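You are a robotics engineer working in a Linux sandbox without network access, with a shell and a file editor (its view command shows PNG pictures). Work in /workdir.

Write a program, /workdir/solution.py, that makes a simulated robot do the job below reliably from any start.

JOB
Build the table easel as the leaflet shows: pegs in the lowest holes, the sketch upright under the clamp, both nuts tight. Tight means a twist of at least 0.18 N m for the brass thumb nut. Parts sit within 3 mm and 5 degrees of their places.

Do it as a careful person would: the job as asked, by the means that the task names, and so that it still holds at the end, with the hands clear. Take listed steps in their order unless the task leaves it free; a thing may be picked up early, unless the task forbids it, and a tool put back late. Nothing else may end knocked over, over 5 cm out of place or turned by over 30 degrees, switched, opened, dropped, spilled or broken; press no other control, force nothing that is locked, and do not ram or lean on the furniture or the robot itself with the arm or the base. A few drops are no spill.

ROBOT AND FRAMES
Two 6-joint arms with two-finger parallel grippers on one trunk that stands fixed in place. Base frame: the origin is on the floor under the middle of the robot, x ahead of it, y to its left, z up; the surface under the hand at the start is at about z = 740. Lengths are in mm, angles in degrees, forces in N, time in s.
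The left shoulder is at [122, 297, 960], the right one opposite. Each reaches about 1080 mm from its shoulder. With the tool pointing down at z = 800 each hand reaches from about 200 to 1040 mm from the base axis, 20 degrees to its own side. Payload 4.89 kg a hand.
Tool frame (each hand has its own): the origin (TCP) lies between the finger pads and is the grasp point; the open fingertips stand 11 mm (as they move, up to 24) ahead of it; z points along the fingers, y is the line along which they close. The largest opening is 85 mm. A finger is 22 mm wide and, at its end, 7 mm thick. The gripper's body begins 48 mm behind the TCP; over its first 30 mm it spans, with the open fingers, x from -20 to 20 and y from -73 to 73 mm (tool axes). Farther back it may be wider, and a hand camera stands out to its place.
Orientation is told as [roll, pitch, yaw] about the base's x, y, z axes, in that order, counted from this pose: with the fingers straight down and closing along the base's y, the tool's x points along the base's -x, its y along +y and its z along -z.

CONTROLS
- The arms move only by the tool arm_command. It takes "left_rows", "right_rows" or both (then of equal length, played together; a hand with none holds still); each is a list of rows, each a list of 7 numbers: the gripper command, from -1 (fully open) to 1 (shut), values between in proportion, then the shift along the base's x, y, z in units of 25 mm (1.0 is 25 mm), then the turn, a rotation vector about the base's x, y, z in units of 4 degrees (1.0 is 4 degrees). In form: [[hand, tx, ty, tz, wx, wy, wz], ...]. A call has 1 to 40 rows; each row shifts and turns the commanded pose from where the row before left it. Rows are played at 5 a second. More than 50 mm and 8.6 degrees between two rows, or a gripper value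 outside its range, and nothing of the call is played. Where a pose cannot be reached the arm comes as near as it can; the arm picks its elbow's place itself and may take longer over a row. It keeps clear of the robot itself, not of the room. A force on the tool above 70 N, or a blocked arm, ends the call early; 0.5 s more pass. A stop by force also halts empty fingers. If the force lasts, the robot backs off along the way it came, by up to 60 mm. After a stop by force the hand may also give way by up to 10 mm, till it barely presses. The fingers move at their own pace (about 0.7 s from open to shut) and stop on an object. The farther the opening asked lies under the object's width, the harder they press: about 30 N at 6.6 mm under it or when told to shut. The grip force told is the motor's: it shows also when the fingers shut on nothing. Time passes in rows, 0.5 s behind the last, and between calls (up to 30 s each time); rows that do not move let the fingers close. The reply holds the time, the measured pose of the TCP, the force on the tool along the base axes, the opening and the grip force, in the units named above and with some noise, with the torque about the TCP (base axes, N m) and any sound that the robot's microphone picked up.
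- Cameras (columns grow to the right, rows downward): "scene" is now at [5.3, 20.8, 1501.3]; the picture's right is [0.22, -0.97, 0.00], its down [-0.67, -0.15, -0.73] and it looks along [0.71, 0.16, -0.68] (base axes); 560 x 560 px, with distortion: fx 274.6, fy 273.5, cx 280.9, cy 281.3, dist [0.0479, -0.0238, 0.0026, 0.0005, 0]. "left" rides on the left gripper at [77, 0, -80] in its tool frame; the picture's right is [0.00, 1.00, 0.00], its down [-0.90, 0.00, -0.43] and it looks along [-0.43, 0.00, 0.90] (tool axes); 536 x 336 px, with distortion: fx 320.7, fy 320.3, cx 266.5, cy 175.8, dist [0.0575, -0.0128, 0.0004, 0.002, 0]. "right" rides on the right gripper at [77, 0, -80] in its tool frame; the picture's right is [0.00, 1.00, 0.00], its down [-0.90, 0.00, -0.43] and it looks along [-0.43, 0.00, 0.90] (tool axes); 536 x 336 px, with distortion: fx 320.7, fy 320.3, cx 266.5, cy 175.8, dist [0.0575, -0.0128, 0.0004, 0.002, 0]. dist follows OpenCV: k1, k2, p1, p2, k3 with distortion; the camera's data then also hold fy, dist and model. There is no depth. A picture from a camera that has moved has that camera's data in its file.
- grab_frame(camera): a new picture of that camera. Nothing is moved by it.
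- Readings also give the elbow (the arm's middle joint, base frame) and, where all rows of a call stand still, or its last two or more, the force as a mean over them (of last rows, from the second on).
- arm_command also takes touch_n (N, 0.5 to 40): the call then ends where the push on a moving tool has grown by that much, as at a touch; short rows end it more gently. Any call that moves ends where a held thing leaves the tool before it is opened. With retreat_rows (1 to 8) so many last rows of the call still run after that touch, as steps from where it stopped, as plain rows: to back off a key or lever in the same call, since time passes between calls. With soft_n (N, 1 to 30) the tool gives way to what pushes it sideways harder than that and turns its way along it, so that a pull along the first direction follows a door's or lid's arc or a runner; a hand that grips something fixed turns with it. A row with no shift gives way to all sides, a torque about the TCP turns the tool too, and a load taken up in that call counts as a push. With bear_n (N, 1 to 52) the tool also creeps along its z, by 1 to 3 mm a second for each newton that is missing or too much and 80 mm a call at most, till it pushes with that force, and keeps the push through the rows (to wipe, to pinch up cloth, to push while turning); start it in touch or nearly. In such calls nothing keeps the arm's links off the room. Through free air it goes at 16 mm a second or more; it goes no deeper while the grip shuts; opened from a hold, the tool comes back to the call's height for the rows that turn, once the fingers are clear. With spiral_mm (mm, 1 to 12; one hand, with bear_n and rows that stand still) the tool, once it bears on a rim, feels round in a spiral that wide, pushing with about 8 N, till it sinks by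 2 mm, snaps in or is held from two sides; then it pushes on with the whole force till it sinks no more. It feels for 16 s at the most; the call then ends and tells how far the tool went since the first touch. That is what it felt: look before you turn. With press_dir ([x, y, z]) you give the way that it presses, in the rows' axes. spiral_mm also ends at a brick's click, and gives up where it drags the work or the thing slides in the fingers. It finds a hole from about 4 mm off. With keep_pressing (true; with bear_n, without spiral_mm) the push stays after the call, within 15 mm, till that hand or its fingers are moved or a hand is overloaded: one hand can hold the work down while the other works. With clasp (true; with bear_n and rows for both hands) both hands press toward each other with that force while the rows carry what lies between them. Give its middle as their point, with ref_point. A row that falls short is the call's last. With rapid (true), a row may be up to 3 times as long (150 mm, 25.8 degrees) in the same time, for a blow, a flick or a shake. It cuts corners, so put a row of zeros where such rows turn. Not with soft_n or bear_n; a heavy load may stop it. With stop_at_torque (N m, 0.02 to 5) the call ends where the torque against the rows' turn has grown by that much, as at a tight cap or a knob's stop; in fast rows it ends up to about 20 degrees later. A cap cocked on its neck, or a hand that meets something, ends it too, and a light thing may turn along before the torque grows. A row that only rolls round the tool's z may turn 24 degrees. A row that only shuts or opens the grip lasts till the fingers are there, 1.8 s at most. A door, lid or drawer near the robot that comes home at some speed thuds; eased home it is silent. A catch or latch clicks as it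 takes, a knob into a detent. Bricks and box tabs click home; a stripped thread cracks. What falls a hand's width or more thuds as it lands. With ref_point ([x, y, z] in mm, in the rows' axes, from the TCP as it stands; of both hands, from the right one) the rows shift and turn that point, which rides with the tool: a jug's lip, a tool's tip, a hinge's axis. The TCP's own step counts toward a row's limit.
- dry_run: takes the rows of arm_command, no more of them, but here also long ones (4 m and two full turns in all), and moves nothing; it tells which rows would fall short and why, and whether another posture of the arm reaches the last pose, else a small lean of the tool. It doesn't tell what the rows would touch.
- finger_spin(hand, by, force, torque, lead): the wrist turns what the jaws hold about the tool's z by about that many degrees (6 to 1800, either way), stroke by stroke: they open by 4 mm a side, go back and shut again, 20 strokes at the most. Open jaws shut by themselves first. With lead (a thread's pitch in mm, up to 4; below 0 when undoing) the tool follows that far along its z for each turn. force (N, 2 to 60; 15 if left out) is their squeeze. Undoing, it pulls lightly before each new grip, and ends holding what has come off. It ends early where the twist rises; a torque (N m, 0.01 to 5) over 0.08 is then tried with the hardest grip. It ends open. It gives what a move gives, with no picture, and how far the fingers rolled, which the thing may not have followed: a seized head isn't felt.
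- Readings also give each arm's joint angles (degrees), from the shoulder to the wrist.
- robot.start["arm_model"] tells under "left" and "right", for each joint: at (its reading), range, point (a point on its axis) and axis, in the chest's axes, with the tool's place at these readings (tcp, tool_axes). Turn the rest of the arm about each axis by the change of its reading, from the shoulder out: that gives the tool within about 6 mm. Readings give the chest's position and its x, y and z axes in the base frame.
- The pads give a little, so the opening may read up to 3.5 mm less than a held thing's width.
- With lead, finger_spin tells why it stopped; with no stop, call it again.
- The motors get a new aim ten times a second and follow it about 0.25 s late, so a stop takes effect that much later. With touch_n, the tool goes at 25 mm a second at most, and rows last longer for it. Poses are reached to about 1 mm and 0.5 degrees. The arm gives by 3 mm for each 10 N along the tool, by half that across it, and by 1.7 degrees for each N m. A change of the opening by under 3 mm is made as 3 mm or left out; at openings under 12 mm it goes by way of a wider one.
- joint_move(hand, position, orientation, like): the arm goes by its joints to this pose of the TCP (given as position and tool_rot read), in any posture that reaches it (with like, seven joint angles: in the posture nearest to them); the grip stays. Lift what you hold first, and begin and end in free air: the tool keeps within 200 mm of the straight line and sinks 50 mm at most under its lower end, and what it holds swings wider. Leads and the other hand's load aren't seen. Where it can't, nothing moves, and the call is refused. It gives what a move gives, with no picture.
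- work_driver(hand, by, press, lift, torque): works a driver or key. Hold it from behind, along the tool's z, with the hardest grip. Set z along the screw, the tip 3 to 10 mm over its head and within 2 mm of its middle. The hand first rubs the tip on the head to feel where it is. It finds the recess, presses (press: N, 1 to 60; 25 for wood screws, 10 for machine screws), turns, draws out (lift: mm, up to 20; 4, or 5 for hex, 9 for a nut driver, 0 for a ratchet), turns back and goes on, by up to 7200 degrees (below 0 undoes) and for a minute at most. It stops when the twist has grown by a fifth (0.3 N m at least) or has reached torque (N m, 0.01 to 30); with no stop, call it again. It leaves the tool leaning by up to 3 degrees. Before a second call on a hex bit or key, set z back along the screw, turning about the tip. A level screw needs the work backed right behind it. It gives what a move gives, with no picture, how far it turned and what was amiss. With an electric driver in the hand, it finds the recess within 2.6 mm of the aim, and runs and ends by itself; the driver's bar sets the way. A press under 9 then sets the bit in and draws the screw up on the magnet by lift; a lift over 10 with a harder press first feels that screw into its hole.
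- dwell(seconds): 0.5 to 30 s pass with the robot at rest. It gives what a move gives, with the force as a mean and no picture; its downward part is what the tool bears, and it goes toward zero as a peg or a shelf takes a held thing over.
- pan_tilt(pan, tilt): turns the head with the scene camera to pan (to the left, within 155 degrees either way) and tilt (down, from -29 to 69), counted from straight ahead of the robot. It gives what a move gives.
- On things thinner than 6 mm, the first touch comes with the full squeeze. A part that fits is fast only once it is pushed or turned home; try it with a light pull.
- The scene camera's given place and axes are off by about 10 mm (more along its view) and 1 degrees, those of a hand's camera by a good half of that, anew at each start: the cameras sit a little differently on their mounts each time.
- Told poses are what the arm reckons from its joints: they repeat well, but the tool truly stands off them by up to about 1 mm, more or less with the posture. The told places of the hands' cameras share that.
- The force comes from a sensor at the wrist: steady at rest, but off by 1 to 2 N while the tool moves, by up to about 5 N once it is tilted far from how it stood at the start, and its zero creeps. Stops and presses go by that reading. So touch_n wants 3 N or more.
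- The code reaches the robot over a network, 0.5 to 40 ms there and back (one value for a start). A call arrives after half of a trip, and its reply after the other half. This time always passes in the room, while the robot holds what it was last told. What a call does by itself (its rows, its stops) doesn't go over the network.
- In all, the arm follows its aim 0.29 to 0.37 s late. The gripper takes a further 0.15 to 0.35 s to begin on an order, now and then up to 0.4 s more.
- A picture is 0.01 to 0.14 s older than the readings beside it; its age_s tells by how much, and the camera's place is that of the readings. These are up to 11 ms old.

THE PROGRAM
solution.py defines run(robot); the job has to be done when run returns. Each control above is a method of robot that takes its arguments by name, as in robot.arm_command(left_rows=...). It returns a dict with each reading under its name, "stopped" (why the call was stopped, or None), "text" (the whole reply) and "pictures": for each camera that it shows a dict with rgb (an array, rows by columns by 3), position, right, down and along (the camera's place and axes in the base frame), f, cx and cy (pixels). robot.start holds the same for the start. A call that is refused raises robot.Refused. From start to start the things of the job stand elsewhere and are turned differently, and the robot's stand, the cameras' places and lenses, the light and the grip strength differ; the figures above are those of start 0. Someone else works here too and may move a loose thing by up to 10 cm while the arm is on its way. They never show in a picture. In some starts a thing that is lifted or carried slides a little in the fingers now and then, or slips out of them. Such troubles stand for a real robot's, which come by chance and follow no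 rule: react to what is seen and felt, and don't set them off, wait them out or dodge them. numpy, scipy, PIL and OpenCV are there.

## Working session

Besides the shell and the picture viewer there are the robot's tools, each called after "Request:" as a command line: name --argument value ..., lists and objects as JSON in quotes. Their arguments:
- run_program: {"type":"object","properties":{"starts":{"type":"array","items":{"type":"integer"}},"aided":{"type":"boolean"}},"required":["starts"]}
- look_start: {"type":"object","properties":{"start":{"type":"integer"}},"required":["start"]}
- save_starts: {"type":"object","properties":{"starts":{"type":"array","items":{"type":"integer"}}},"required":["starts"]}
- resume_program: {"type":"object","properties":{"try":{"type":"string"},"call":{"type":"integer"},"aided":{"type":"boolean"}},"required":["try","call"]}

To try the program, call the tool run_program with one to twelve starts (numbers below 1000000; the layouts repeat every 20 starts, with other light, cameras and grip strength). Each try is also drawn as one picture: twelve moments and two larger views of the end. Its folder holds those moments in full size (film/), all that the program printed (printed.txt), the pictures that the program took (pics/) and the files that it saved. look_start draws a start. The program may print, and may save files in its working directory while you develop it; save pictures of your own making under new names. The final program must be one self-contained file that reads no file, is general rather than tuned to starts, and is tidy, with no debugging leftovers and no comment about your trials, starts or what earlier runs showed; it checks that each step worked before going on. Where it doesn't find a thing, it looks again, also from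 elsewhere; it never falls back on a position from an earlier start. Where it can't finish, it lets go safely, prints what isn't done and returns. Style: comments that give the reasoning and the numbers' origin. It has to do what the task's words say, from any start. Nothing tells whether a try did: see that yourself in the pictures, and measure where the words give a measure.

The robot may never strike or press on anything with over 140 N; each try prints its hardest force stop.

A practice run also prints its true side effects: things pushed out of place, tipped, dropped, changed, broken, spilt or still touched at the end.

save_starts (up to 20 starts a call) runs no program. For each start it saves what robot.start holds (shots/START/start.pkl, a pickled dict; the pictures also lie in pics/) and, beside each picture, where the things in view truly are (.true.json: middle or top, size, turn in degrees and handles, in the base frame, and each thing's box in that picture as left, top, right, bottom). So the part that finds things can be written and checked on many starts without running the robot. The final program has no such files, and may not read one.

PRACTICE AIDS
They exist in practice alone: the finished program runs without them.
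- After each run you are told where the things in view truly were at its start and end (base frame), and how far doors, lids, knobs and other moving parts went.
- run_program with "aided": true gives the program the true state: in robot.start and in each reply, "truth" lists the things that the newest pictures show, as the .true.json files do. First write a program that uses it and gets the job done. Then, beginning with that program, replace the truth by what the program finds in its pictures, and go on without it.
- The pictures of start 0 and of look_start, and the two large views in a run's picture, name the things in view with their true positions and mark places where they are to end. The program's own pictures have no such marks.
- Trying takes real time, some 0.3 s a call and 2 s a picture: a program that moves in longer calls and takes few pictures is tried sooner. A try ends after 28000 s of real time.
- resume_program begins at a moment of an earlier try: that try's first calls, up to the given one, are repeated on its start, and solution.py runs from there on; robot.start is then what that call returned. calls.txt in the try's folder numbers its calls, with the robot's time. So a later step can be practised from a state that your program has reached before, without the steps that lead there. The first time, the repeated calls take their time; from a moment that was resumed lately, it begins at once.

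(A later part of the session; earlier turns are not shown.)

```bash
cd /workdir/dev; cat z_drop.py; cat z_force.py; cat x_dev.py; sed -n 1,165p p3_parts.py
```

```text
import json
TRUE={}
def note_truth(reply):
    for t in (reply.get('truth') or []): TRUE.setdefault(t['name'],[]).append(t)
def run(robot):
    job=Job(robot); DEV['W']=job
    seed=int(abs(np.asarray(robot.start['pictures']['scene']['rgb'],int).sum()))%100000; rng=np.random.default_rng(seed)
    grab=robot.grab_frame
    def look(self):
        r=grab(camera=self.side); note_truth(r); return keep(View(r['pictures'][self.side],self))
    Arm.look=look
    job.survey(0); job.measure(); checkpoint(job,2)
    big=['canvas','cup','clamp','rail','upright','cup'][rng.integers(6)]
    for kind in ['nut','washer','peg','nut','washer',big]:
        try:
            opts=[(h,t) for t in job.loose(kind) for h in job.holds(t,t.pose) if h.grip.builds]
            if not opts: continue
            hold,thing=max(opts,key=lambda o:o[0].merit); arm=hold.arm
            job.take(thing,hold)
            goal=arm.aim.copy(); goal[:3,3]=620,arm.sign*rng.uniform(0,150),1060
            poses=job.route(arm,goal) or [arm.aim]
            k=int(rng.integers(0,min(len(poses),6)+1)); k=k*(rng.random()<.7)
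            rows=arm.rows(poses[:k+3]+[poses[:k+3][-1]]*3)
            for r in rows[max(k-1,0):]: r[0]=1-min(hold.grip.width+20,85)/42.5
            at=poses[min(k+1,len(poses)-1)][:3,3]
            r=arm.read(robot.arm_command(**{arm.side+'_rows':rows})); arm.aim=arm.pose; arm.opening=hold.grip.width+20
            log('DROP',kind,'row',k,'from',thing.pose[:3,3] if 0 else hold and arm.hold.source[:3,3],'near',at)
            job.things.remove(thing); arm.load=None
        except Trouble as e:
            log('TROUBLE',e); job.clear_hands()
    TRUE.clear(); DEV['mark']=DEV['v']; views=job.tour(0); log('TOUR views',DEV['mark']+1,DEV['v'])
    names={'brass thumb nut':'nut','brass washer':'washer','ledge peg':'peg',{'canvas':'sketched canvas','cup':'steel water cup','clamp':'canvas clamp','rail':'top rail','upright':'easel upright'}[big]:big}
    seen=[]
    for n,k in names.items():
        for t in TRUE.get(n,[]):
            if all(o[0]!=k or np.linalg.norm(np.subtract(o[1]['centre'],t['centre']))>4 for o in seen) and all(o.kind!=k or np.linalg.norm(o.middle()-t['centre'])>8 for o in job.things): seen.append((k,t))
    out=[]
    for k,t in seen:
        c=np.array(t['centre'],float); arm=job.arms[int(c[1]<0)]; n0=DEV['v']
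        if c[2]>700:
            try: vs=job.close_ups(arm,c,0.6 if k in ROUND else 0.9)
            except Trouble as e: log('TROUBLE',e)
        log('LIES',k,c,'yaw',t['yaw'],'tilt',t['tilt'],t['foot_top_z'],'views',n0+1,DEV['v']); out.append((k,t,n0+1,DEV['v']))
    pickle.dump(dict(lies=out,tour=DEV['mark']+1,n=len(views)),open('lies.pkl','wb'))
    for k,t,_,_ in out:
        if k=='washer' and t['tilt'] in (0,180) and t['centre'][2]>700:
            th=Thing(k,shift(*t['centre'][:2],t['foot_top_z'][0]+(job.table-740))); job.things.append(th)
            hs=job.holds(th,th.pose)
            if not hs: log('no skim hold'); continue
            try:
                job.take(th,hs[0]); a=hs[0].arm; v=a.look(); log('SKIM',hs[0].grip.skims,a.width,job.in_hand(a,v)); shot('skim',v,[Thing(k,a.pose@th.held)])
                job.set_down(a,a.hold.source)
            except Trouble as e:
                log('TROUBLE',e); job.clear_hands()
    for a in job.arms: job.park(a)
# practice only: let chosen parts fall out of the fingers once, to exercise the recovery
FORCE={'todo':None,'rows':None}
_take,_play,_run=Hands.take,Arm.play,run
def take(self,thing,hold):
    FORCE['rows']=None; _take(self,thing,hold)
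    if thing.kind in FORCE['todo']: FORCE['todo'].remove(thing.kind); FORCE['rows']=int(FORCE['rng'].integers(0,7))
def play(self,poses,**o):
    k=FORCE['rows']
    if k is None or not self.load: return _play(self,poses,**o)
    FORCE['rows']=None; k=min(k,len(poses)-1); p=poses[:k+3]; rows=self.rows(p+p[-1:]*2)
    for r in rows[k:]: r[0]=1-min(self.hold.grip.width+20,85)/42.5
    self.read(self.robot.arm_command(**{self.side+'_rows':rows})); self.aim=self.pose; self.lost=True; self.opening=min(self.hold.grip.width+20,85)
    log('FORCED',self.load.kind,k,self.pose[:3,3]); raise Trouble('forced drop of the '+self.load.kind)
Hands.take,Arm.play=take,play
def run(robot):
    rng=FORCE['rng']=np.random.default_rng(int(np.asarray(robot.start['pictures']['scene']['rgb'],int).sum())%100000)
    FORCE['todo']=[str(k) for group in GROUPS for k in rng.choice(group,1)]; print('forcing',FORCE['todo'])
    _run(robot)
GROUPS=[['upright','ledge','clamp','rail'],['peg'],['washer'],['nut'],['cup']]
import pickle,os,time,base64
np.set_printoptions(precision=2,suppress=True,linewidth=200)
DEV={'n':0,'W':None,'shots':True}
def log(*a):
    W=DEV['W']; t=max(x.reply['time_s'] for x in W.arms) if W else 0
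    print('%6.1f'%t,*[('%.2f'%x if isinstance(x,float) else x) for x in a],flush=True,file=DEV.setdefault('file',None) or DEV.update(file=open('log.txt','w')) or DEV['file'])
def heard(a):
    if DEV['W'] and extra(a): log('   #',a.side,extra(a),a.force,a.width)
def shot(name,v,things,screens=(),s=2):
    if not DEV['shots']: return
    v=copy.copy(v); v.load=[]
    im=cv2.resize(v.rgb[:,:,::-1],None,fx=s,fy=s,interpolation=cv2.INTER_CUBIC)
    for th in things:
        t=Trace(v,th.shape,inv(v.pose)@th.pose,[*screens,*[b for o in things if o is not th for b in o.solids()]]).search(2.5); m=t.match(np.zeros(len(t.uv)),1)[0]
        for p,mm in zip(t.uv,m): cv2.circle(im,tuple((((p+.5)*s-.5)*16).round().astype(int)),14,(0,255,0) if abs(mm)<.7 else (255,0,0) if abs(mm)<2 else (0,0,255),-1,cv2.LINE_AA,4)
    DEV['n']+=1; cv2.imwrite('s%03d_%s.jpg'%(DEV['n'],name),im,[cv2.IMWRITE_JPEG_QUALITY,88])
def keep(v):
    W=DEV['W']; DEV['v']=DEV.get('v',0)+1
    if DEV['shots']:
        pickle.dump(dict(rgb=v.rgb,f=v.f[0],fy=v.f[1],cx=v.c[0],cy=v.c[1],dist=v.dist,tool=v.tool,width=v.width,side=v.arm.side,mount=v.arm.mount,teal=v.arm.teal,table=W.table,top=W.top,time=v.arm.reply['time_s'],
            things=[(t.kind,t.pose,t.place,t.held) for t in W.things if t.kind in SHAPES]),open('v%03d.pkl'%DEV['v'],'wb'))
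    return v
def extra(a): return [l.split('; the commanded')[0].replace('the force on the tool changed by as much as was asked','TOUCH') for l in a.reply['text'].split('\n') if not l.startswith(('left_','right_','left joints','right joints','chest','head','time_s'))] or ''
def checkpoint(W,step):
    st=dict(doubted=W.doubted,block_x=W.block_x,step=step,table=W.table,top=W.top,things=[(t.kind,t.pose,t.place) for t in W.things],arms=[(a.mount,a.teal,a.opening,a.aim) for a in W.arms],time=max(x.reply['time_s'] for x in W.arms))
    pickle.dump(st,open('state_%02d.pkl'%(step+100*DEV.setdefault(step,0)),'wb')); log('== checkpoint',step+100*DEV[step]); DEV[step]+=1
def restore(W,st):
    W.table,W.top=st['table'],st['top']; W.things=[]
    for k,p,pl in st['things']:
        p=twist(untwist(p)); t=Thing(k,p); t.place=pl; W.things.append(t)
        if k=='base': W.base=t
    for a,(m,te,o,aim) in zip(W.arms,st['arms']): a.mount,a.teal,a.opening,a.aim=m,te,o,aim
    W.doubted=st.get('doubted',{k for k in COUNTS if W.missing(k)}); W.block_x=st.get('block_x',next((t.pose[:3,0] for t in W.loose('block')),None))
    return st['step']


# ---------------------------------------------------------------------------
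# The kit. Sizes were measured on the parts; places follow the leaflet.
# In each part's frame x runs along the easel's width, -y is the front and z is up.
# ---------------------------------------------------------------------------
SPAN = 60.0             # the uprights stand this far to each side of the middle
PLATE = 19.8            # the top of the base's plate, which stands on low feet
SOCKET_DEPTH = 36.0
POST = 235.0            # an upright's wood; its stud goes on to STUD_TIP
STUD_TIP = 257.0
LOW_HOLE = 68.0         # the lowest of three peg holes, 35 mm apart
BOARD = 12.0            # thickness of ledge, clamp and rail
LEDGE_Z = LOW_HOLE + 7  # the ledge lies on the pegs' 14 mm heads
CANVAS = np.array([178.0, 16.0, 127.0])
SOCKETS = shift(0, 28.6, 57.3) @ rx(-10)            # top of the base's block, leaning back
FEET = SOCKETS @ shift(0, 0, -SOCKET_DEPTH)         # the sockets' floors
# A socket is 0.5 mm wider than its upright, which therefore sags back by 0.8 degrees more.
EASEL = FEET @ shift(0, 0, SOCKET_DEPTH / 2) @ rx(-0.8) @ shift(0, 0, -SOCKET_DEPTH / 2)
RECESS = shift(82, -50, PLATE)
FLIP = rx(180)
ROUND = ("peg", "washer", "nut", "cup")
SEATS = {                                           # where the block keeps its small parts
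    "nut": [shift(60, -28, 20), shift(60, 28, 20)],
    "washer": [shift(-70, -24, 28), shift(-15, -24, 28)],
    "peg": [shift(-70, 24, 4), shift(-15, 24, 4)],
}


def base_shape():
    s = Shape()
    s.box((240, 160, 17), shift(0, 0, PLATE - 8.5))
    s.solids.append((shift(0, 0, 1.5), np.array([110.0, 70.0, 1.5])))
    s.box((190, 38, 44), SOCKETS @ shift(0, 0, -22), skip=("-z",))
    for side in (-1, 1):
        s.rim(SOCKETS @ shift(side * SPAN), 22.5, 16.5)
    s.ring(RECESS, 44.4)
    return s


def upright_shape():
    s = Shape()
    s.box((22, 16, POST - 8), shift(0, 0, POST / 2), skip=("-z", "+z"))
    for z, up in ((0, -1), (POST, 1)):      # the ends have chamfers 2 mm wide and 4 mm high
        for side in (-1, 1):
            s.edge((-11, 8 * side, z - 4 * up), (11, 8 * side, z - 4 * up), side * Y, unit((0, 2 * side, up)), step=2)
            s.edge((11 * side, -8, z - 4 * up), (11 * side, 8, z - 4 * up), side * X, unit((2 * side, 0, up)), step=2)
            s.edge((-9, 6 * side, z), (9, 6 * side, z), up * Z, unit((0, 2 * side, up)), step=2)
            s.edge((9 * side, -6, z), (9 * side, 6, z), up * Z, unit((2 * side, 0, up)), step=2)
        s.solids.append((shift(0, 0, z - 2 * up), np.array([9.0, 6.0, 2.0])))
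    for k in range(3):
        for side in (-1, 1):
            s.ring(shift(0, 8 * side, LOW_HOLE + 35 * k) @ rx(-90 * side), 8.2)
    s.round(shift(), POST, STUD_TIP - 1, 5.8)
    s.ring(shift(0, 0, STUD_TIP), 3.9, outer=True)      # the flat on the stud's chamfered tip
    s.solids.append((shift(0, 0, (POST + STUD_TIP) / 2 - 1), np.array([2.0, 2.0, 11.5])))
    return s


def slider_shape(length):
    """Ledge or clamp; the origin is on the board's underside, between the square holes."""
    s = Shape()
    for side in (-1, 1):
        s.rim(shift(side * SPAN, 0, BOARD), 23, 17)
        s.rim(shift(side * SPAN) @ FLIP, 23, 17)
    if length == 200:       # the ledge: one lip, on top at the front
        s.box((length, 50, BOARD), shift(0, -9, 6), skip=("-y+z",))
        s.box((length, 3.8, 5.4), shift(0, -32, 14.7), skip=("-z",))
    else:                   # the clamp: two lips underneath
        s.box((length, 50, BOARD), shift(0, -9, 6), skip=("-y-z", "+y-z"))
        for y in (-32, 14):
            s.box((length, 3.8, 5.4), shift(0, y, -2.7), skip=("+z",))
    return s


def canvas_shape():
    """Close up, only an end of its top tells where it is lengthwise, so the ends get as many
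    points as the long edges have worth."""
    s = plain_shape(CANVAS)
    for side in (-1, 1):
        s.edge(*(CANVAS * (side / 2, y, 1) for y in (-0.5, 0.5)), Z, side * X, step=0.9)
    return s


def rail_shape():
    s = Shape()
    s.box((170, 24, BOARD), shift(0, 0, 6))
    for side in (-1, 1):
        s.ring(shift(side * SPAN, 0, BOARD), 7.9)
        s.ring(shift(side * SPAN) @ FLIP, 7.9)
    return s


def turned_shape(*sections, bore=None):
    """A round part from (z0, z1, d0, d1) sections; its solids are the inscribed boxes."""
    s = Shape()
    for z0, z1, d0, d1 in sections:
        if z1 - z0 > 3:
            s.round(shift(), z0, z1, d0, d1)
        s.ring(shift(0, 0, z0) @ FLIP, d0, outer=True)
        s.ring(shift(0, 0, z1), d1, outer=True)
        for a in (0, 30, 60):
            s.solids.append((shift(0, 0, (z0 + z1) / 2) @ rz(a), np.array([0.35 * d0, 0.35 * d0, (z1 - z0) / 2])))
    if bore:
        s.ring(shift(0, 0, sections[0][0]) @ FLIP, bore)
        s.ring(shift(0, 0, sections[-1][1]), bore)
    return s


def peg_shape():
    """The origin is at the tip of the 16 mm pin, which tapers over its first 2 mm."""
    s = turned_shape((1.7, 16, 7.7, 7.7), (16.4, 47.7, 13.7, 13.7))
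    s.solids.append((shift(0, 0, 1), np.array([1.8, 1.8, 1.0])))
    return s


def cup_shape():
    s = turned_shape((0, 49.8, 41.5, 48))
    s.ring(shift(0, 0, 49.6), 45)
    s.solids += [(shift(0, 0, 37) @ rz(a), np.array([15.8, 15.8, 11.5])) for a in (0, 30, 60)]
    return s


def plain_shape(size, lift=0.0):
    s = Shape()
    s.box(size, shift(0, 0, lift + size[2] / 2))
    return s


def leaflet_shape():
    """A card that leans back by 32 degrees, and the foot plate behind it."""
    s = Shape()
    s.box((425, 2, 312), rx(-32) @ shift(0, 1, 156), skip=("+y",))
    s.solids.append((shift(0, 75, 2), np.array([212.0, 75.0, 2.0])))
    return s


def block_shape():
    """The small parts' block, with a ridge under each washer."""
    s = plain_shape((200, 100, 20))
    s.solids += [(seat @ shift(0, 0, -4), np.array([4.0, 18.0, 4.0])) for seat in SEATS["washer"]]
    return s


def holder_shape():
    s = plain_shape((120, 70, 8))
    s.solids.append((shift(0, 0, 15), np.array([60.0, 16.0, 15.0])))
    return s


SHAPES = {
    "base": base_shape(),
    "upright": upright_shape(),
    "peg": peg_shape(),
    "ledge": slider_shape(200),
    "canvas": canvas_shape(),
    "clamp": slider_shape(164),
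    "rail": rail_shape(),
    "washer": turned_shape((0, 2, 21, 21), bore=6.4),
    "nut": turned_shape((0, 4, 15, 15), (5, 15, 25.8, 25), bore=5.9),
    "cup": cup_shape(),
    "block": block_shape(),
    "holder": holder_shape(),
    "leaflet": leaflet_shape(),
}
```

```bash
cd /workdir/dev; python3 - <<'E'
s=open('z_turn.py').read()
s=s.replace("""    if th.kind=='nut': lay(W,th,[shift()])
    if lay(W,th,[ry(90)@w for w in likenesses(th.kind)]):
        if small=='nutflip': lay(W,th,[FLIP])
""","""    if th.kind=='nut':
        first=W.holds(th,th.pose); done=False
        for spot in itertools.islice(W.free_spots(th,[W.base.footprint(60)],[ry(90+(25 if small=='nutflip' else 0))@w for w in likenesses('nut')]),300):
            for dz in (20,35,50):
                for h in [h for h in first if (spot@h.grip.tool)[2,2]<0.05][:6]:
                    T=moved(spot@h.grip.tool,(0,0,dz)); ob=W.obstacles(h.arm,[th],[W.other(h.arm).rest])
                    if not done and W.room_along(h.arm,[T,moved(T,(0,0,40))],ob,40)>8: done=h,T
            if done: break
        log('LAID','nut',bool(done))
        if done:
            h,T=done; W.take(th,h); W.travel(h.arm,moved(T,(0,0,40))); h.arm.line(T,8); W.let_go(h.arm,moved(T,(0,0,40))); th.pose=spot
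    elif lay(W,th,[ry(90)@w for w in likenesses(th.kind)]):
""")
open('z_turn.py','w').write(s)
E
(timeout 400 python3 t_turn.py 0 1 > /tmp/tt_a.txt 2>&1 &) ; timeout 400 python3 t_turn.py 5 > /tmp/tt_b.txt 2>&1; sleep 35; cut -c1-330 /tmp/tt_a.txt /tmp/tt_b.txt; python3 build.py z_turn.py
```

```text
turning clamp [90.  0.  0.] nutside cup side
   LAID clamp True [717.3  360.   821.41] [-1.  0.  0.]
   LAID clamp True [717.3  420.   764.41] [0. 1. 0.]
   LAID cup True [ 660.  -240.   761.7] [-1.    0.    0.06]
   LAID nut True
   parts were laid down overturned
 upr:L-0 upr:L-3 peg:L-8 peg:R-1 led:L0 can:R-4 cla:L-10>(609,324) cla:L-6 rai:L0 was:L-5 was:R-6 nut:L-2 nut:R-14>(510,-330) nut:L-6 cup:L-23>(660,-240) cup:R-5 20s
turning clamp [180.   0.   0.] nutflip cup flip
   LAID clamp True [627.3  480.   822.08] [-1.  0.  0.]
   LAID clamp True [720.   540.   748.78] [ 0.  0. -1.]
   LAID cup True [ 660.   -270.    762.36] [-1.    0.    0.06]
   LAID cup True [ 660.   -270.    764.98] [ 0.  0. -1.]
   LAID nut False
   parts were laid down overturned
 upr:L-2 upr:L0 peg:L-4 peg:R-3 led:L0 can:R-3 cla:L-11>(624,279) cla:L-6 rai:L-8 was:R-7 was:R-5 nut:R-15>(659,240) nut:L-2 nut:R-2 cup:R-10>(635,-300) cup:R-10>(660,-300) cup:R-5 24s
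turning clamp [-90.  -0.  -0.] nutside cup flip
   LAID clamp True [632.7  480.   821.72] [-1.  0.  0.]
   LAID clamp True [537.3  480.   764.72] [ 0. -1.  0.]
   LAID cup True [ 630. -300.  762.] [-0.5   0.86  0.06]
   LAID cup True [ 630.   -300.    764.62] [ 0.  0. -1.]
   LAID nut True
   parts were laid down overturned
 upr:L0 cla:L-10>(636,540) upr:L-3 peg:L-4 peg:R-3 led:L-12 can:R-2 cla:L-10>(594,351) cla:L-6 rai:L0 was:L-6 was:R-6 nut:L-2 nut:R-14>(610,-360) nut:R-15>(570,-270) nut:L-3 cup:R-11>(575,-300) cup:R-11>(600,-300) cup:R-5 25s
2361 lines
```

```bash
cd /workdir/dev; sed -i "s/ry(90+(25 if small=='nutflip' else 0))/ry(90)/; s/for dz in (20,35,50):/for dz in ((70,) if small=='nutflip' else (20,35,50)):/" z_turn.py; python3 build.py z_turn.py
```

```text
2361 lines
```

Request:
run_program --starts '[149,150,151,152,153,154,155,156,157,158]' --aided true

```text
start 149: the program ran to its end; ended at 1758 s after 945 calls; force stops 0; side effects: ez clamp on the floor; picture: runs/045_start149/film.png
truly, at the start (base frame, mm): easel base middle [631.0, 122.0, 770.0], turned -179.0 degrees; canvas ledge middle [907.0, 143.0, 749.0], turned 162.0 degrees; sketched canvas middle [904.0, -28.0, 811.0], turned -100.0 degrees; canvas clamp middle [737.0, 431.0, 749.0], turned -78.0 degrees; top rail middle [846.0, 450.0, 746.0], turned -82.0 degrees; steel water cup middle [543.0, -47.0, 765.0], turned 104.0 degrees; easel upright middle [532.0, 382.0, 748.0], turned 5.0 degrees; ledge peg middle [534.0, 13.0, 764.0], turned 11.0 degrees; brass washer middle [633.0, -59.0, 769.0], turned -89.0 degrees; easel upright middle [656.0, 430.0, 748.0], turned 2.0 degrees; ledge peg middle [790.0, -22.0, 764.0], turned 148.0 degrees; brass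 washer middle [634.0, -114.0, 769.0], turned -89.0 degrees; brass thumb nut middle [631.0, -189.0, 767.0], turned -89.0 degrees; brass thumb nut middle [687.0, -188.0, 767.0], turned -89.0 degrees; small parts block middle [658.0, -128.0, 754.0], turned -89.0 degrees; canvas holder middle [904.0, -28.0, 755.0], turned -100.0 degrees
truly, at the end (base frame, mm): 
While setting the base: the base has slipped out of the fingers.
turning clamp [90.  0.  0.] nutflip cup side
While making room: the clamp is not where it was.
While fitting the clamp: no clamp is in sight.
While fitting the clamp: no clamp is in sight.
While fitting the clamp: no clamp is in sight.
While fitting the clamp: no clamp is in sight.
While fitting the clamp: no clamp is in sight.
While fitting the clamp: no clamp is in sight.
Not done: fitting the clamp; fitting the rail; fitting the washer; fitting the washer; fitting the nut; fitting the nut; fitting the cup.

start 150: the simulator could not run this start; take another

start 151: the program ran to its end; ended at 1426 s after 623 calls; force stops 0; side effects: none; picture: runs/045_start151/film.png
truly, at the start (base frame, mm): easel base middle [955.0, 42.0, 770.0], turned 179.0 degrees; canvas ledge middle [691.0, 379.0, 749.0], turned -96.0 degrees; sketched canvas middle [794.0, -204.0, 811.0], turned -75.0 degrees; canvas clamp middle [778.0, 351.0, 749.0], turned -84.0 degrees; top rail middle [849.0, 283.0, 746.0], turned -88.0 degrees; steel water cup middle [662.0, 98.0, 765.0], turned 145.0 degrees; easel upright middle [552.0, 381.0, 748.0], turned 14.0 degrees; ledge peg middle [736.0, 35.0, 764.0], turned -122.0 degrees; brass washer middle [632.0, -100.0, 769.0], turned -89.0 degrees; easel upright middle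 [627.0, 316.0, 748.0], turned 0.0 degrees; ledge peg middle [647.0, -314.0, 764.0], turned -147.0 degrees; brass washer middle [633.0, -155.0, 769.0], turned -89.0 degrees; brass thumb nut middle [631.0, -230.0, 767.0], turned -89.0 degrees; brass thumb nut middle [687.0, -229.0, 767.0], turned -89.0 degrees; small parts block middle [658.0, -170.0, 754.0], turned -89.0 degrees; easel leaflet middle [1025.0, 395.0, 873.0], turned -98.0 degrees
truly, at the end (base frame, mm): easel base middle [565.0, 109.0, 770.0], turned -90.0 degrees; canvas ledge middle [595.0, 110.0, 845.0], turned -90.0 degrees; sketched canvas middle [600.0, 109.0, 912.0], turned -90.0 degrees; canvas clamp middle [620.0, 109.0, 976.0], turned -90.0 degrees; top rail middle [635.0, 109.0, 998.0], turned -90.0 degrees; steel water cup middle [515.0, 28.0, 774.0], turned 113.0 degrees; easel upright middle [612.0, 49.0, 888.0], turned -90.0 degrees; easel upright middle [612.0, 169.0, 888.0], turned -90.0 degrees; ledge peg middle [584.0, 49.0, 831.0], turned 73.0 degrees; brass thumb nut middle [636.0, 49.0, 1014.0], turned -71.0 degrees; brass thumb nut middle [637.0, 169.0, 1014.0], turned 165.0 degrees
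turning ledge [-90.  -0.  -0.] nutflip cup flip
While making room: parts were laid down overturned.
The easel is built.

start 152: the program ran to its end; ended at 1460 s after 760 calls; force stops 0; side effects: ez clamp on the floor; picture: runs/045_start152/film.png
truly, at the start (base frame, mm): easel base middle [748.0, 18.0, 770.0], turned 7.0 degrees; canvas ledge middle [592.0, 332.0, 749.0], turned -90.0 degrees; sketched canvas middle [746.0, -218.0, 811.0], turned -104.0 degrees; canvas clamp middle [673.0, 224.0, 749.0], turned -90.0 degrees; top rail middle [743.0, 278.0, 746.0], turned -96.0 degrees; steel water cup middle [557.0, 82.0, 765.0], turned -164.0 degrees; easel upright middle [450.0, 277.0, 748.0], turned -16.0 degrees; ledge peg middle [500.0, -10.0, 764.0], turned 25.0 degrees; brass washer middle [559.0, -226.0, 769.0], turned -98.0 degrees; easel upright middle [526.0, 324.0, 748.0], turned 0.0 degrees; ledge peg middle [431.0, -156.0, 764.0], turned 61.0 degrees; brass washer middle [551.0, -281.0, 769.0], turned -98.0 degrees; brass thumb nut middle [537.0, -354.0, 767.0], turned -98.0 degrees; brass thumb nut middle [593.0, -362.0, 767.0], turned -98.0 degrees; small parts block middle [573.0, -299.0, 754.0], turned -98.0 degrees; canvas holder middle [746.0, -218.0, 755.0], turned -104.0 degrees
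truly, at the end (base frame, mm): easel base middle [605.0, 0.0, 770.0], turned -90.0 degrees; canvas ledge middle [552.0, 281.0, 749.0], turned -19.0 degrees; sketched canvas middle [746.0, -218.0, 811.0], turned -104.0 degrees; top rail middle [743.0, 278.0, 746.0], turned -96.0 degrees; steel water cup middle [601.0, 510.0, 765.0], turned -164.0 degrees; easel upright middle [652.0, -60.0, 888.0], turned -90.0 degrees; ledge peg middle [625.0, 60.0, 832.0], turned -85.0 degrees; brass washer middle [559.0, -226.0, 769.0], turned -98.0 degrees; easel upright middle [652.0, 60.0, 888.0], turned -90.0 degrees; ledge peg middle [624.0, -60.0, 832.0], turned 96.0 degrees; brass washer middle [551.0, -281.0, 769.0], turned -98.0 degrees; brass thumb nut middle [537.0, -354.0, 767.0], turned -98.0 degrees; brass thumb nut middle [593.0, -362.0, 767.0], turned -98.0 degrees
turning clamp [-90.  -0.  -0.] pegwall cup side
While making room: the clamp is not where it was.
While fitting the ledge: the ledge has slipped out of the fingers.
While fitting the ledge: the left arm stopped on its way: the arm fell short.
While fitting the ledge: the left arm stopped on its way: the arm fell short.
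While fitting the ledge: the left arm stopped on its way: the arm fell short.
While fitting the ledge: the left arm stopped on its way: the arm fell short.
While fitting the ledge: the left arm stopped on its way: the arm fell short.
Not done: fitting the ledge; fitting the canvas; fitting the clamp; fitting the rail; fitting the washer; fitting the washer; fitting the nut; fitting the nut; fitting the cup.

start 153: the program ran to its end; ended at 1832 s after 965 calls; force stops 0; side effects: ez clamp on the floor; picture: runs/045_start153/film.png
truly, at the start (base frame, mm): easel base middle [719.0, 50.0, 770.0], turned -93.0 degrees; canvas ledge middle [753.0, 339.0, 749.0], turned -86.0 degrees; sketched canvas middle [884.0, -173.0, 811.0], turned -107.0 degrees; canvas clamp middle [826.0, 320.0, 749.0], turned -90.0 degrees; top rail middle [906.0, 344.0, 746.0], turned -77.0 degrees; steel water cup middle [584.0, -39.0, 765.0], turned -134.0 degrees; easel upright middle [599.0, 361.0, 748.0], turned 8.0 degrees; ledge peg middle [916.0, -47.0, 764.0], turned -69.0 degrees; brass washer middle [670.0, -146.0, 769.0], turned -96.0 degrees; easel upright middle [678.0, 324.0, 748.0], turned 3.0 degrees; ledge peg middle [693.0, -359.0, 764.0], turned 126.0 degrees; brass washer middle [664.0, -200.0, 769.0], turned -96.0 degrees; brass thumb nut middle [651.0, -274.0, 767.0], turned -96.0 degrees; brass thumb nut middle [707.0, -280.0, 767.0], turned -96.0 degrees; small parts block middle [686.0, -218.0, 754.0], turned -96.0 degrees
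truly, at the end (base frame, mm): 
While setting the base: the base has slipped out of the fingers.
turning clamp [90.  0.  0.] pegwall cup side
While making room: the clamp is not where it was.
While fitting the upright: the upright has slipped out of the fingers.
While fitting the ledge: the ledge has slipped out of the fingers.
While fitting the clamp: no clamp is in sight.
While fitting the clamp: no clamp is in sight.
While fitting the clamp: no clamp is in sight.
While fitting the clamp: no clamp is in sight.
While fitting the clamp: no clamp is in sight.
While fitting the clamp: no clamp is in sight.
Not done: fitting the clamp; fitting the rail; fitting the washer; fitting the washer; fitting the nut; fitting the nut; fitting the cup.

start 154: the program ran to its end; ended at 1764 s after 961 calls; force stops 0; side effects: ez clamp on the floor; picture: runs/045_start154/film.png
truly, at the start (base frame, mm): easel base middle [650.0, 87.0, 770.0], turned -92.0 degrees; canvas ledge middle [590.0, 346.0, 749.0], turned -88.0 degrees; sketched canvas middle [666.0, -290.0, 811.0], turned -109.0 degrees; canvas clamp middle [675.0, 341.0, 749.0], turned -100.0 degrees; top rail middle [761.0, 340.0, 746.0], turned -96.0 degrees; steel water cup middle [472.0, 29.0, 765.0], turned -60.0 degrees; easel upright middle [452.0, 242.0, 748.0], turned 11.0 degrees; ledge peg middle [813.0, -24.0, 764.0], turned -92.0 degrees; brass washer middle [500.0, -222.0, 769.0], turned -93.0 degrees; easel upright middle [526.0, 317.0, 748.0], turned -3.0 degrees; ledge peg middle [866.0, -50.0, 764.0], turned 180.0 degrees; brass washer middle [497.0, -277.0, 769.0], turned -93.0 degrees; brass thumb nut middle [489.0, -351.0, 767.0], turned -93.0 degrees; brass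 thumb nut middle [545.0, -354.0, 767.0], turned -93.0 degrees; small parts block middle [520.0, -293.0, 754.0], turned -93.0 degrees; canvas holder middle [666.0, -290.0, 755.0], turned -109.0 degrees
truly, at the end (base frame, mm): easel base middle [606.0, -50.0, 770.0], turned -90.0 degrees; canvas ledge middle [636.0, -50.0, 845.0], turned -90.0 degrees; sketched canvas middle [641.0, -49.0, 912.0], turned -90.0 degrees; top rail middle [761.0, 340.0, 746.0], turned -96.0 degrees; steel water cup middle [472.0, 29.0, 765.0], turned -60.0 degrees; easel upright middle [653.0, -110.0, 888.0], turned -90.0 degrees; ledge peg middle [625.0, 10.0, 831.0], turned 105.0 degrees; brass washer middle [500.0, -222.0, 769.0], turned -93.0 degrees; easel upright middle [653.0, 11.0, 888.0], turned -90.0 degrees; ledge peg middle [625.0, -110.0, 831.0], turned -90.0 degrees; brass washer middle [497.0, -277.0, 769.0], turned -93.0 degrees; brass thumb nut middle [489.0, -351.0, 767.0], turned -93.0 degrees; brass thumb nut middle [545.0, -354.0, 767.0], turned -93.0 degrees; small parts block middle [520.0, -293.0, 754.0], turned -93.0 degrees
turning clamp [-90.  -0.  -0.] nutside cup side
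While making room: the clamp is not where it was.
While fitting the clamp: the clamp is not seen in its place.
While fitting the clamp: the clamp is not seen in its place.
While fitting the clamp: the clamp is not seen in its place.
While fitting the clamp: the clamp is not seen in its place.
While fitting the clamp: no clamp is in sight.
While fitting the clamp: the clamp is not seen in its place.
Not done: fitting the clamp; fitting the rail; fitting the washer; fitting the washer; fitting the nut; fitting the nut; fitting the cup.

start 155: the simulator could not run this start; take another

start 156: the simulator could not run this start; take another

start 157: the simulator could not run this start; take another

start 158: the simulator could not run this start; take another
```

```bash
cd /workdir/runs; ls -d 045*; for s in 149 152 153 154 151; do echo "=== $s"; grep -n -A16 'checkpoint 2$' 045_start$s/log.txt | grep -v 'arrived' | cut -c1-200; done
```

```text
045_start149
045_start150
045_start151
045_start152
045_start153
045_start154
045_start155
045_start156
045_start157
045_start158
=== 149
103: 199.1 == checkpoint 2
104- 199.1 take clamp left merit -4.4 cost 4.4 opening 72
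107- 207.4 sight clamp [-0.15 -0.29  0.25 -0.   -0.   -0.02] 0.97
108- 210.6   down [ 0.87 -0.19 -0.74  0.1  -0.1   0.01] [-0.8 -0.1  0.7] None 
109- 213.2   shut [ 0.83 -0.29 -0.83  0.1  -0.1   0.01] 50.10 43.80 [-0.76  0.15  0.78]
111- 219.5   in hand [ 0.27 -0.1  -0.13  0.01 -0.02  0.15] 0.59
112- 219.5   loose [ 0.28 -0.15 -0.03] 0.58 0.58
113- 224.3    # left ['stopped in row 19 (left hand): TOUCH'] [2.3 1.  1.8] 50.10
114- 224.3   set down [-0.03  0.78 -0.32] [2.  1.3 1.7] stopped in row 19 (left hand): the force on the tool changed by as much as was asked; the commanded pose now lies on the row's line, as far alon
115- 227.7 LAID clamp True [597.3  390.   822.56] [-1.  0.  0.]
116- 227.7 take clamp left merit -10.0 cost 10.0 opening 39
118- 232.8 sight clamp [ 2.14 -0.15 -0.02  0.   -0.   -4.71] 0.24
119- 232.8 TROUBLE the clamp is not where it was 
=== 152
60: 141.1 == checkpoint 2
61- 141.1 take clamp left merit -6.1 cost 4.4 opening 72
64- 149.2 sight clamp [-0.16 -0.49  0.68  0.    0.    0.03] 0.97
65- 152.3   down [ 0.14 -0.36 -0.84 -0.02 -0.1  -0.03] [1.  0.8 0.3] None 
66- 154.1   shut [ 0.13 -0.46 -0.84 -0.12 -0.1  -0.03] 49.90 28.80 [0.97 0.84 0.53]
68- 160.4   in hand [ 0.14 -0.06 -0.21  0.01 -0.01 -0.02] 0.68
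69- 160.4   loose [ 0.13 -0.23 -0.01] 0.69 0.68
70- 165.1    # left ['stopped in row 19 (left hand): TOUCH'] [ 0.9  0.1 -0.4] 49.90
71- 165.1   set down [-0.21 -0.26 -0.  ] [ 0.8 -0.2  0.3] stopped in row 19 (left hand): the force on the tool changed by as much as was asked; the commanded pose now lies on the row's line, as far al
72- 168.3 LAID clamp True [657.3  240.   822.02] [-1.  0.  0.]
73- 168.3 take clamp left merit -10.0 cost 10.0 opening 39
75- 173.3 sight clamp [-1.31  0.48  0.03  0.   -0.   -2.56] 0.22
76- 173.3 TROUBLE the clamp is not where it was 
=== 153
99: 209.1 == checkpoint 2
100- 209.1 take clamp left merit -4.4 cost 4.4 opening 72
103- 217.6 sight clamp [-0.33 -0.27  0.34 -0.   -0.   -0.15] 0.97
104- 220.7   down [ 0.24  0.63  0.17 -0.05 -0.    0.22] [-0.5 -0.7 -1. ] None 
105- 223.3   shut [ 0.24  0.63  0.17 -0.09 -0.    0.3 ] 50.00 38.40 [-0.07 -0.68 -1.2 ]
107- 229.7   in hand [ 0.04 -0.27  0.07 -0.02 -0.01  0.21] 0.62
108- 229.7   loose [ 0.04  0.08 -0.01] 0.62 0.62
109- 234.5    # left ['stopped in row 19 (left hand): TOUCH'] [-1.7  1.  -2.7] 50.00
110- 234.5   set down [-0.24  0.3  -0.25] [-2.3  1.4 -1.4] stopped in row 19 (left hand): the force on the tool changed by as much as was asked; the commanded pose now lies on the row's line, as far a
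111- 238.2 LAID clamp True [597.3  540.   822.05] [-1.  0.  0.]
112- 238.2 take clamp left merit -11.5 cost 10.0 opening 39
114- 242.3 sight clamp [-0.02 -2.78  0.05  0.    0.    0.01] 0.19
115- 242.3 TROUBLE the clamp is not where it was 
=== 154
59: 122.3 == checkpoint 2
60- 122.3 take clamp left merit -4.4 cost 4.4 opening 72
63- 130.6 sight clamp [ 0.02 -0.59  0.15 -0.    0.   -0.04] 0.97
64- 133.8   down [-0.31  0.98  0.2  -0.42  0.   -0.17] [-0.6 -1.3  0.2] None 
65- 135.7   shut [-0.27  0.88  0.29 -0.32  0.   -0.17] 49.90 39.50 [-0.75 -1.33  0.22]
67- 143.8   in hand [ 0.25  0.18  0.02  0.03 -0.07 -0.19] 0.66
68- 143.8   loose [ 0.25  0.04 -0.09] 0.68 0.68
69- 148.4    # left ['stopped in row 18 (left hand): TOUCH'] [-1.9 -1.2 -1.2] 49.90
70- 148.4   set down [ 0.3   0.31 -0.47] [-1.8 -0.8  0.9] stopped in row 18 (left hand): the force on the tool changed by as much as was asked; the commanded pose now lies on the row's line, as far al
71- 151.8 LAID clamp True [600.   207.3  821.65] [-1.  0.  0.]
72- 151.8 take clamp left merit -10.0 cost 10.0 opening 39
74- 155.9 sight clamp [ 4.71 -2.25 -0.02  0.    0.   -3.41] 0.18
75- 155.9 TROUBLE the clamp is not where it was 
=== 151
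69: 171.6 == checkpoint 2
70- 171.6 take ledge left merit -4.0 cost 4.0 opening 72
73- 180.2 sight ledge [ 0.08 -0.39 -0.44 -0.    0.   -0.03] 0.93
74- 183.2   down [ 0.03 -0.63 -0.66 -0.18  0.1   0.02] [-0.7  1.4  0.5] None 
75- 185.0   shut [-0.14 -0.53 -0.9  -0.12  0.2   0.1 ] 50.20 38.50 [-0.3   1.42  0.23]
77- 192.1   in hand [ 0.11 -0.01  0.09 -0.01 -0.03  0.02] 0.91
78- 196.6    # left ['stopped in row 19 (left hand): TOUCH'] [-1.3  0.  -0.7] 50.20
79- 196.6   set down [-0.41  0.29 -0.51] [-1.2  0.4  0.1] stopped in row 19 (left hand): the force on the tool changed by as much as was asked; the commanded pose now lies on the row's line, as far al
80- 199.9 LAID ledge True [602.7  420.   840.04] [-1.  0.  0.]
81- 199.9 take ledge left merit -10.0 cost 10.0 opening 39
83- 203.3 sight ledge [-0.38  0.77 -0.   -0.   -0.    0.08] 0.76
84- 206.3   down [ 0.26 -0.06  0.08 -0.07 -0.1  -0.23] [-0.4 -1.4  0.9] None 
85- 208.3   shut [ 0.19 -0.16  0.15 -0.05 -0.1  -0.15] 17.90 38.60 [-0.34 -1.52  0.98]
```

```bash
cd /workdir/runs; for s in 149 152 153 154; do ls 045_start$s | grep -i 'clamp\|trouble' | head -5 | tr '\n' ' '; echo; done; for s in 150 155 156 157 158; do echo "== $s"; ls 045_start$s | head -8 | tr '\n' ' '; tail -2 045_start$s/log.txt | cut -c1-200; done; df -h /workdir /tmp; du -sh /workdir/runs
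```

```text
s002_trouble.jpg s004_sight_clamp.jpg s005_sight_clamp.jpg s006_trouble.jpg s007_hunt_clamp.jpg 
s003_sight_clamp.jpg s004_sight_clamp.jpg s005_trouble.jpg s006_hunt_clamp.jpg s007_hunt_clamp.jpg 
s003_trouble.jpg s005_sight_clamp.jpg s006_sight_clamp.jpg s007_trouble.jpg s008_hunt_clamp.jpg 
s002_sight_clamp.jpg s003_sight_clamp.jpg s004_trouble.jpg s005_hunt_clamp.jpg s006_hunt_clamp.jpg 
== 150
log.txt pics printed.txt s001_sight_cup.jpg s002_trouble.jpg s003_hunt_cup.jpg s004_sight_peg.jpg s005_sight_cup.jpg 1459.0   arrived 0.61 0.22
1459.0 TRUTH [('easel base', [595.0, 81.0, 770.0], -90.0, 0), ('canvas ledge', [625.0, 81.0, 846.0], -90.0, 11), ('sketched canvas', [630.0, 80.0, 912.0], -90.0, 11), ('canvas clamp', [651.0, 81.0, 97
== 155
log.txt pics printed.txt s001_sight_base.jpg s002_sight_ledge.jpg s003_sight_ledge.jpg s004_sight_cup.jpg s005_sight_nut.jpg 1519.9     close 0.00 [1028.72  311.43  764.62] tilt 0.00
1519.9 == checkpoint 215
== 156
log.txt pics printed.txt s001_sight_base.jpg s002_sight_clamp.jpg s003_sight_clamp.jpg s004_trouble.jpg s005_hunt_clamp.jpg 1513.2     close 0.56 [ 645.   -304.29  760.3 ] tilt 107.85
1513.2 == checkpoint 306
== 157
log.txt pics printed.txt s001_sight_upright.jpg s002_trouble.jpg s003_hunt_upright.jpg s004_hunt_upright.jpg s005_sight_upright.jpg 1760.4    # right ['fingers rolled: 910.0', 'strokes: 6'] [-2.4 -1.   2.9] 26.00
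1760.4     spin 1800 910.00 39.10 [-2.93 -0.19 -0.46] [ 0.04 -0.47 -0.07]
== 158
log.txt pics printed.txt s001_sight_peg.jpg s002_sight_base.jpg s003_sight_clamp.jpg s004_sight_cup.jpg s005_sight_nut.jpg 1422.8 == checkpoint 15
1422.8 take cup right merit -10.6 cost 10.0 opening 69
Filesystem      Size  Used Avail Use% Mounted on
/dev/vda        252G   13G   69G  16% /
/dev/vda        252G   13G   69G  16% /
11G	/workdir/runs
```

```bash
cd /workdir/dev; python3 - <<'E'
from mont import mont
R='/workdir/runs/045_start'
mont([R+'149/s004_sight_clamp.jpg',R+'149/s005_sight_clamp.jpg',R+'152/s004_sight_clamp.jpg',R+'154/s003_sight_clamp.jpg'],'/workdir/m0.png',2,0.6)
E
for s in 150 155 156 157 158; do echo "== $s"; cat ../runs/045_start$s/printed.txt | cut -c1-150; grep 'LAID\|TROUBLE' ../runs/045_start$s/log.txt | cut -c1-140; done
```

```text
== 150
While setting the base: the cup is not where it was.
turning clamp [180.   0.   0.] pegwall cup flip
While making room: the cup is not where it was.
While fitting the cup: the cup is not where it was.
While fitting the cup: the cup is not where it was.
The easel is built.
  66.7 TROUBLE the cup is not where it was 
 274.7 LAID clamp True [752.7  330.   822.14] [-1.  0.  0.]
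 274.7 LAID clamp False [752.7  330.   822.14] [-1.  0.  0.]
 298.4 LAID cup True [ 600.   -360.    762.42] [-1.    0.    0.06]
 305.1 TROUBLE the cup is not where it was 
1281.2 TROUBLE the cup is not where it was 
1346.4 TROUBLE the cup is not where it was 
== 155
turning ledge [90.  0.  0.] nutside cup side
While making room: parts were laid down overturned.
While fitting the cup: no cup is in sight.
While fitting the cup: no cup is in sight.
 147.6 LAID ledge True [662.7  480.   839.72] [-1.  0.  0.]
 170.7 LAID ledge True [692.7  480.   764.72] [0. 1. 0.]
 195.7 LAID cup True [ 540. -240.  762.] [-1.    0.    0.06]
 195.7 LAID nut True
 217.0 TROUBLE parts were laid down overturned 
1374.2 TROUBLE no cup is in sight 
1448.6 TROUBLE no cup is in sight 
== 156
turning clamp [-90.  -0.  -0.] nutflip cup flip
While making room: the clamp is not where it was.
While fitting the upright: the upright sticks 37 mm short of its place.
While fitting the peg: the peg is not seen in its place.
While fitting the peg: no hand can bring a peg to its place.
While fitting the peg: no peg is in sight.
 142.2 LAID clamp True [627.3  480.   822.12] [-1.  0.  0.]
 147.1 TROUBLE the clamp is not where it was 
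 349.5 TROUBLE the upright sticks 37 mm short of its place 
 717.0 TROUBLE the peg is not seen in its place 
 923.1 TROUBLE no hand can bring a peg to its place 
1256.1 TROUBLE no peg is in sight 
== 157
While setting the base: the upright has slipped out of the fingers.
turning clamp [-90.  -0.  -0.] nutflip cup side
While making room: the cup has slipped out of the fingers.
While fitting the upright: the upright has slipped out of the fingers.
While fitting the peg: the peg does not find its hole.
While fitting the washer: the fingers met something on the way down to the washer.
  72.8 TROUBLE the upright has slipped out of the fingers 
 274.7 LAID clamp True [657.3  240.   822.32] [-1.  0.  0.]
 299.8 LAID clamp True [662.7  270.   765.32] [ 0. -1.  0.]
 315.4 TROUBLE the cup has slipped out of the fingers 
 497.7 TROUBLE the upright has slipped out of the fingers 
 848.3 TROUBLE the peg does not find its hole 
1480.2 TROUBLE the fingers met something on the way down to the washer 
== 158
turning clamp [180.   0.   0.] nutside cup side
While making room: parts were laid down overturned.
While fitting the rail: the rail has slipped out of the fingers.
 181.0 LAID clamp True [752.7  270.   821.46] [-1.  0.  0.]
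 181.0 LAID clamp False [752.7  270.   821.46] [-1.  0.  0.]
 206.5 LAID cup True [ 570.   -180.    761.74] [-1.    0.    0.06]
 206.5 LAID nut True
 225.7 TROUBLE parts were laid down overturned 
 716.2 TROUBLE the rail has slipped out of the fingers 
```

View /workdir/m0.png

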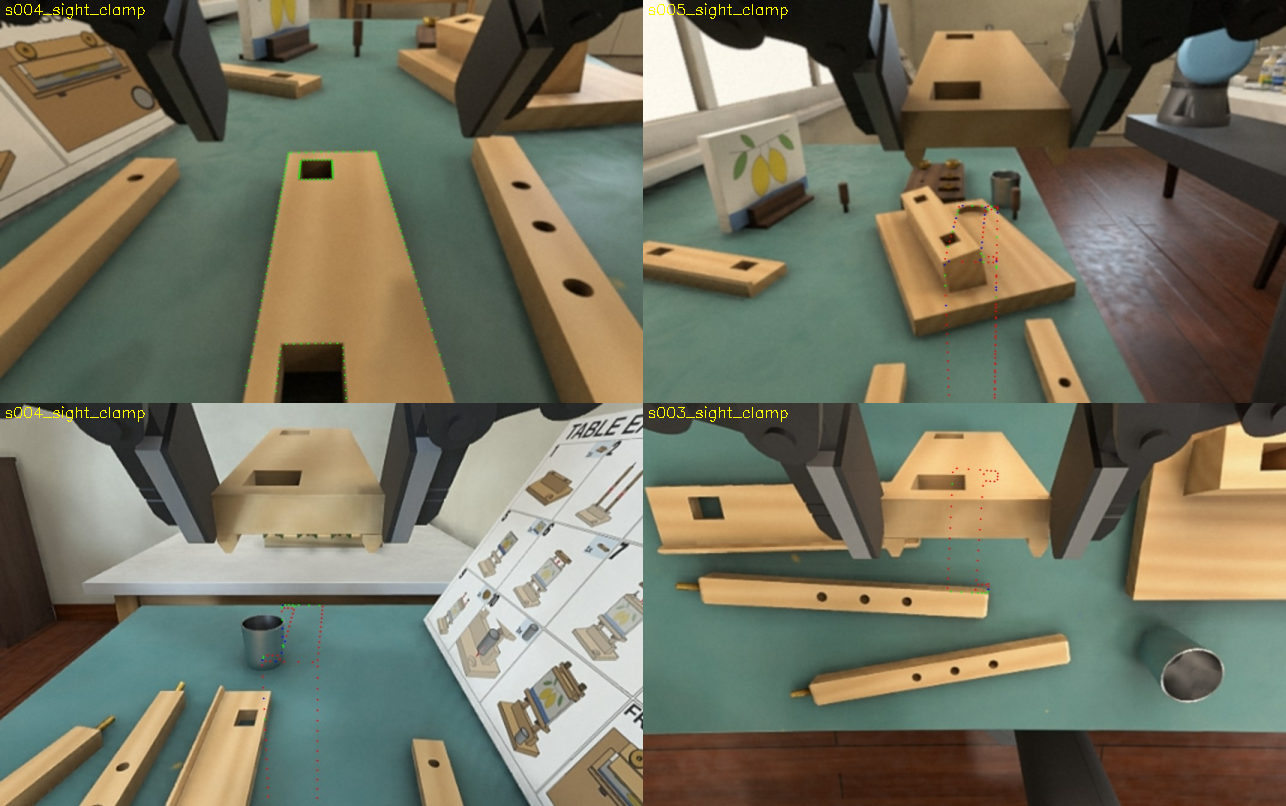

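```bash
cd /workdir/runs; for d in 045_start*; do echo "$d $(stat -c %y $d/log.txt | cut -c12-19) $(stat -c %y $d/printed.txt | cut -c12-19) $(ls $d | grep -c film)"; done; cd ../dev; grep -n -B12 -A3 'fell short' ../runs/045_start152/log.txt | head -60 | cut -c1-220
```

```text
045_start149 05:02:01 05:02:01 2
045_start150 05:04:00 05:04:00 0
045_start151 05:02:19 05:02:19 2
045_start152 04:58:37 04:58:37 2
045_start153 05:02:38 05:02:38 2
045_start154 05:01:45 05:01:45 2
045_start155 05:04:19 05:03:24 0
045_start156 05:08:47 04:59:46 0
045_start157 05:03:40 04:58:12 0
045_start158 05:04:18 04:45:08 0
259- 679.3     close 0.24 [610.71  93.02 823.47] tilt 90.00
260- 688.0   arrived 3.19 0.22
261- 701.0   hunt clamp 0.37 [604.14 -93.53 748.72] 5
262- 701.0     close 0.30 [ 606.68 -100.13  764.42] tilt 90.00
263- 709.9   arrived 1.37 0.50
264- 722.1   hunt clamp 0.37 [763.86 339.26 822.02] 5
265- 722.1     close 0.22 [766.6  340.52 820.43] tilt 84.91
266- 742.4   hunt cup 0.84 [601.13 511.36 764.92] 5
267- 742.4     close 0.87 [601.18 510.17 765.43] tilt 0.00
268- 742.4 == checkpoint 107
269- 742.4 take ledge left merit -8.4 cost 4.0 opening 72
270- 751.2    # left ["left hand out of reach, approached as far as the arm can: row 15 (row 15: the arm would meet the robot's body; short by 7.0 mm and 3.0 degrees)"] [-0.3  1.4  0.2] 85.10
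271: 751.2 TROUBLE the left arm stopped on its way: the arm fell short 
272- 754.2   arrived 1.61 0.37
273- 771.1   arrived 1.34 0.41
274- 784.9   found easel 0.88 [605.41   0.51 740.02]
--
291- 855.0     close 0.27 [569.55 272.04 764.26] tilt 180.00
292- 864.6   arrived 2.61 0.37
293- 877.5   hunt clamp 0.43 [606.08 -96.7  748.72] 5
294- 877.5     close 0.29 [606.26 -92.59 765.57] tilt 0.00
295- 886.5   arrived 1.85 0.14
296- 898.9   hunt clamp 0.33 [731.12 265.23 765.02] 5
297- 898.9     close 0.24 [744.64 269.82 764.28] tilt 90.00
298- 919.6   hunt cup 0.84 [601.21 511.17 764.92] 5
299- 919.6     close 0.86 [601.2  510.33 765.12] tilt 0.00
300- 919.6 == checkpoint 207
301- 919.6 take ledge left merit -12.4 cost 4.0 opening 72
302- 929.0    # left ["left hand out of reach, approached as far as the arm can: row 15 (row 15: the arm would meet the robot's body; short by 9.0 mm and 4.0 degrees)"] [0.4 1.  0.5] 85.10
303: 929.0 TROUBLE the left arm stopped on its way: the arm fell short 
304- 932.1   arrived 0.97 0.33
305- 949.0   arrived 0.68 0.41
306- 962.9   found easel 0.91 [605.09   0.6  740.02]
--
323-1034.2     close 0.25 [608.56  93.62 841.47] tilt 90.00
324-1043.1   arrived 3.23 0.36
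325-1056.1   hunt clamp 0.43 [605.87 -92.68 748.72] 5
326-1056.1     close 0.29 [ 606.68 -100.46  763.6 ] tilt 90.00
327-1065.1   arrived 0.91 0.32
328-1077.5   hunt clamp 0.32 [740.28 278.21 748.72] 5
329-1077.5     close 0.27 [746.26 280.58 763.  ] tilt 90.00
330-1098.0   hunt cup 0.86 [601.09 511.19 764.92] 5
331-1098.0     close 0.86 [601.27 510.4  765.28] tilt 0.00
332-1098.0 == checkpoint 307
333-1098.0 take ledge left merit -16.4 cost 4.0 opening 72
334-1106.9    # left ["left hand out of reach, approached as far as the arm can: row 15 (row 15: the arm would meet the robot's body; short by 10.0 mm and 4.0 degrees)"] [0.7 1.3 0.6] 85.10
335:1106.9 TROUBLE the left arm stopped on its way: the arm fell short 
336-1109.9   arrived 0.91 0.36
337-1125.8   arrived 1.14 0.14
338-1140.1   found easel 0.84 [605.56   0.54 740.02]
--
353-1190.7     close 0.22 [608.08  92.15 841.29] tilt 90.00
354-1209.8   hunt clamp 0.45 [569.18 276.36 748.72] 5
355-1209.8     close 0.30 [564.42 272.71 764.54] tilt 0.00
356-1229.8   hunt clamp 0.37 [764.3  343.27 822.02] 5
357-1229.8     close 0.26 [764.98 342.26 822.27] tilt 90.00
358-1249.8   hunt clamp 0.34 [739.43 279.87 765.02] 5
359-1249.8     close 0.26 [746.53 277.36 764.54] tilt 90.00
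360-1269.9   hunt cup 0.85 [600.72 511.22 764.92] 5
361-1269.9     close 0.87 [601.19 510.34 765.44] tilt 0.00
```

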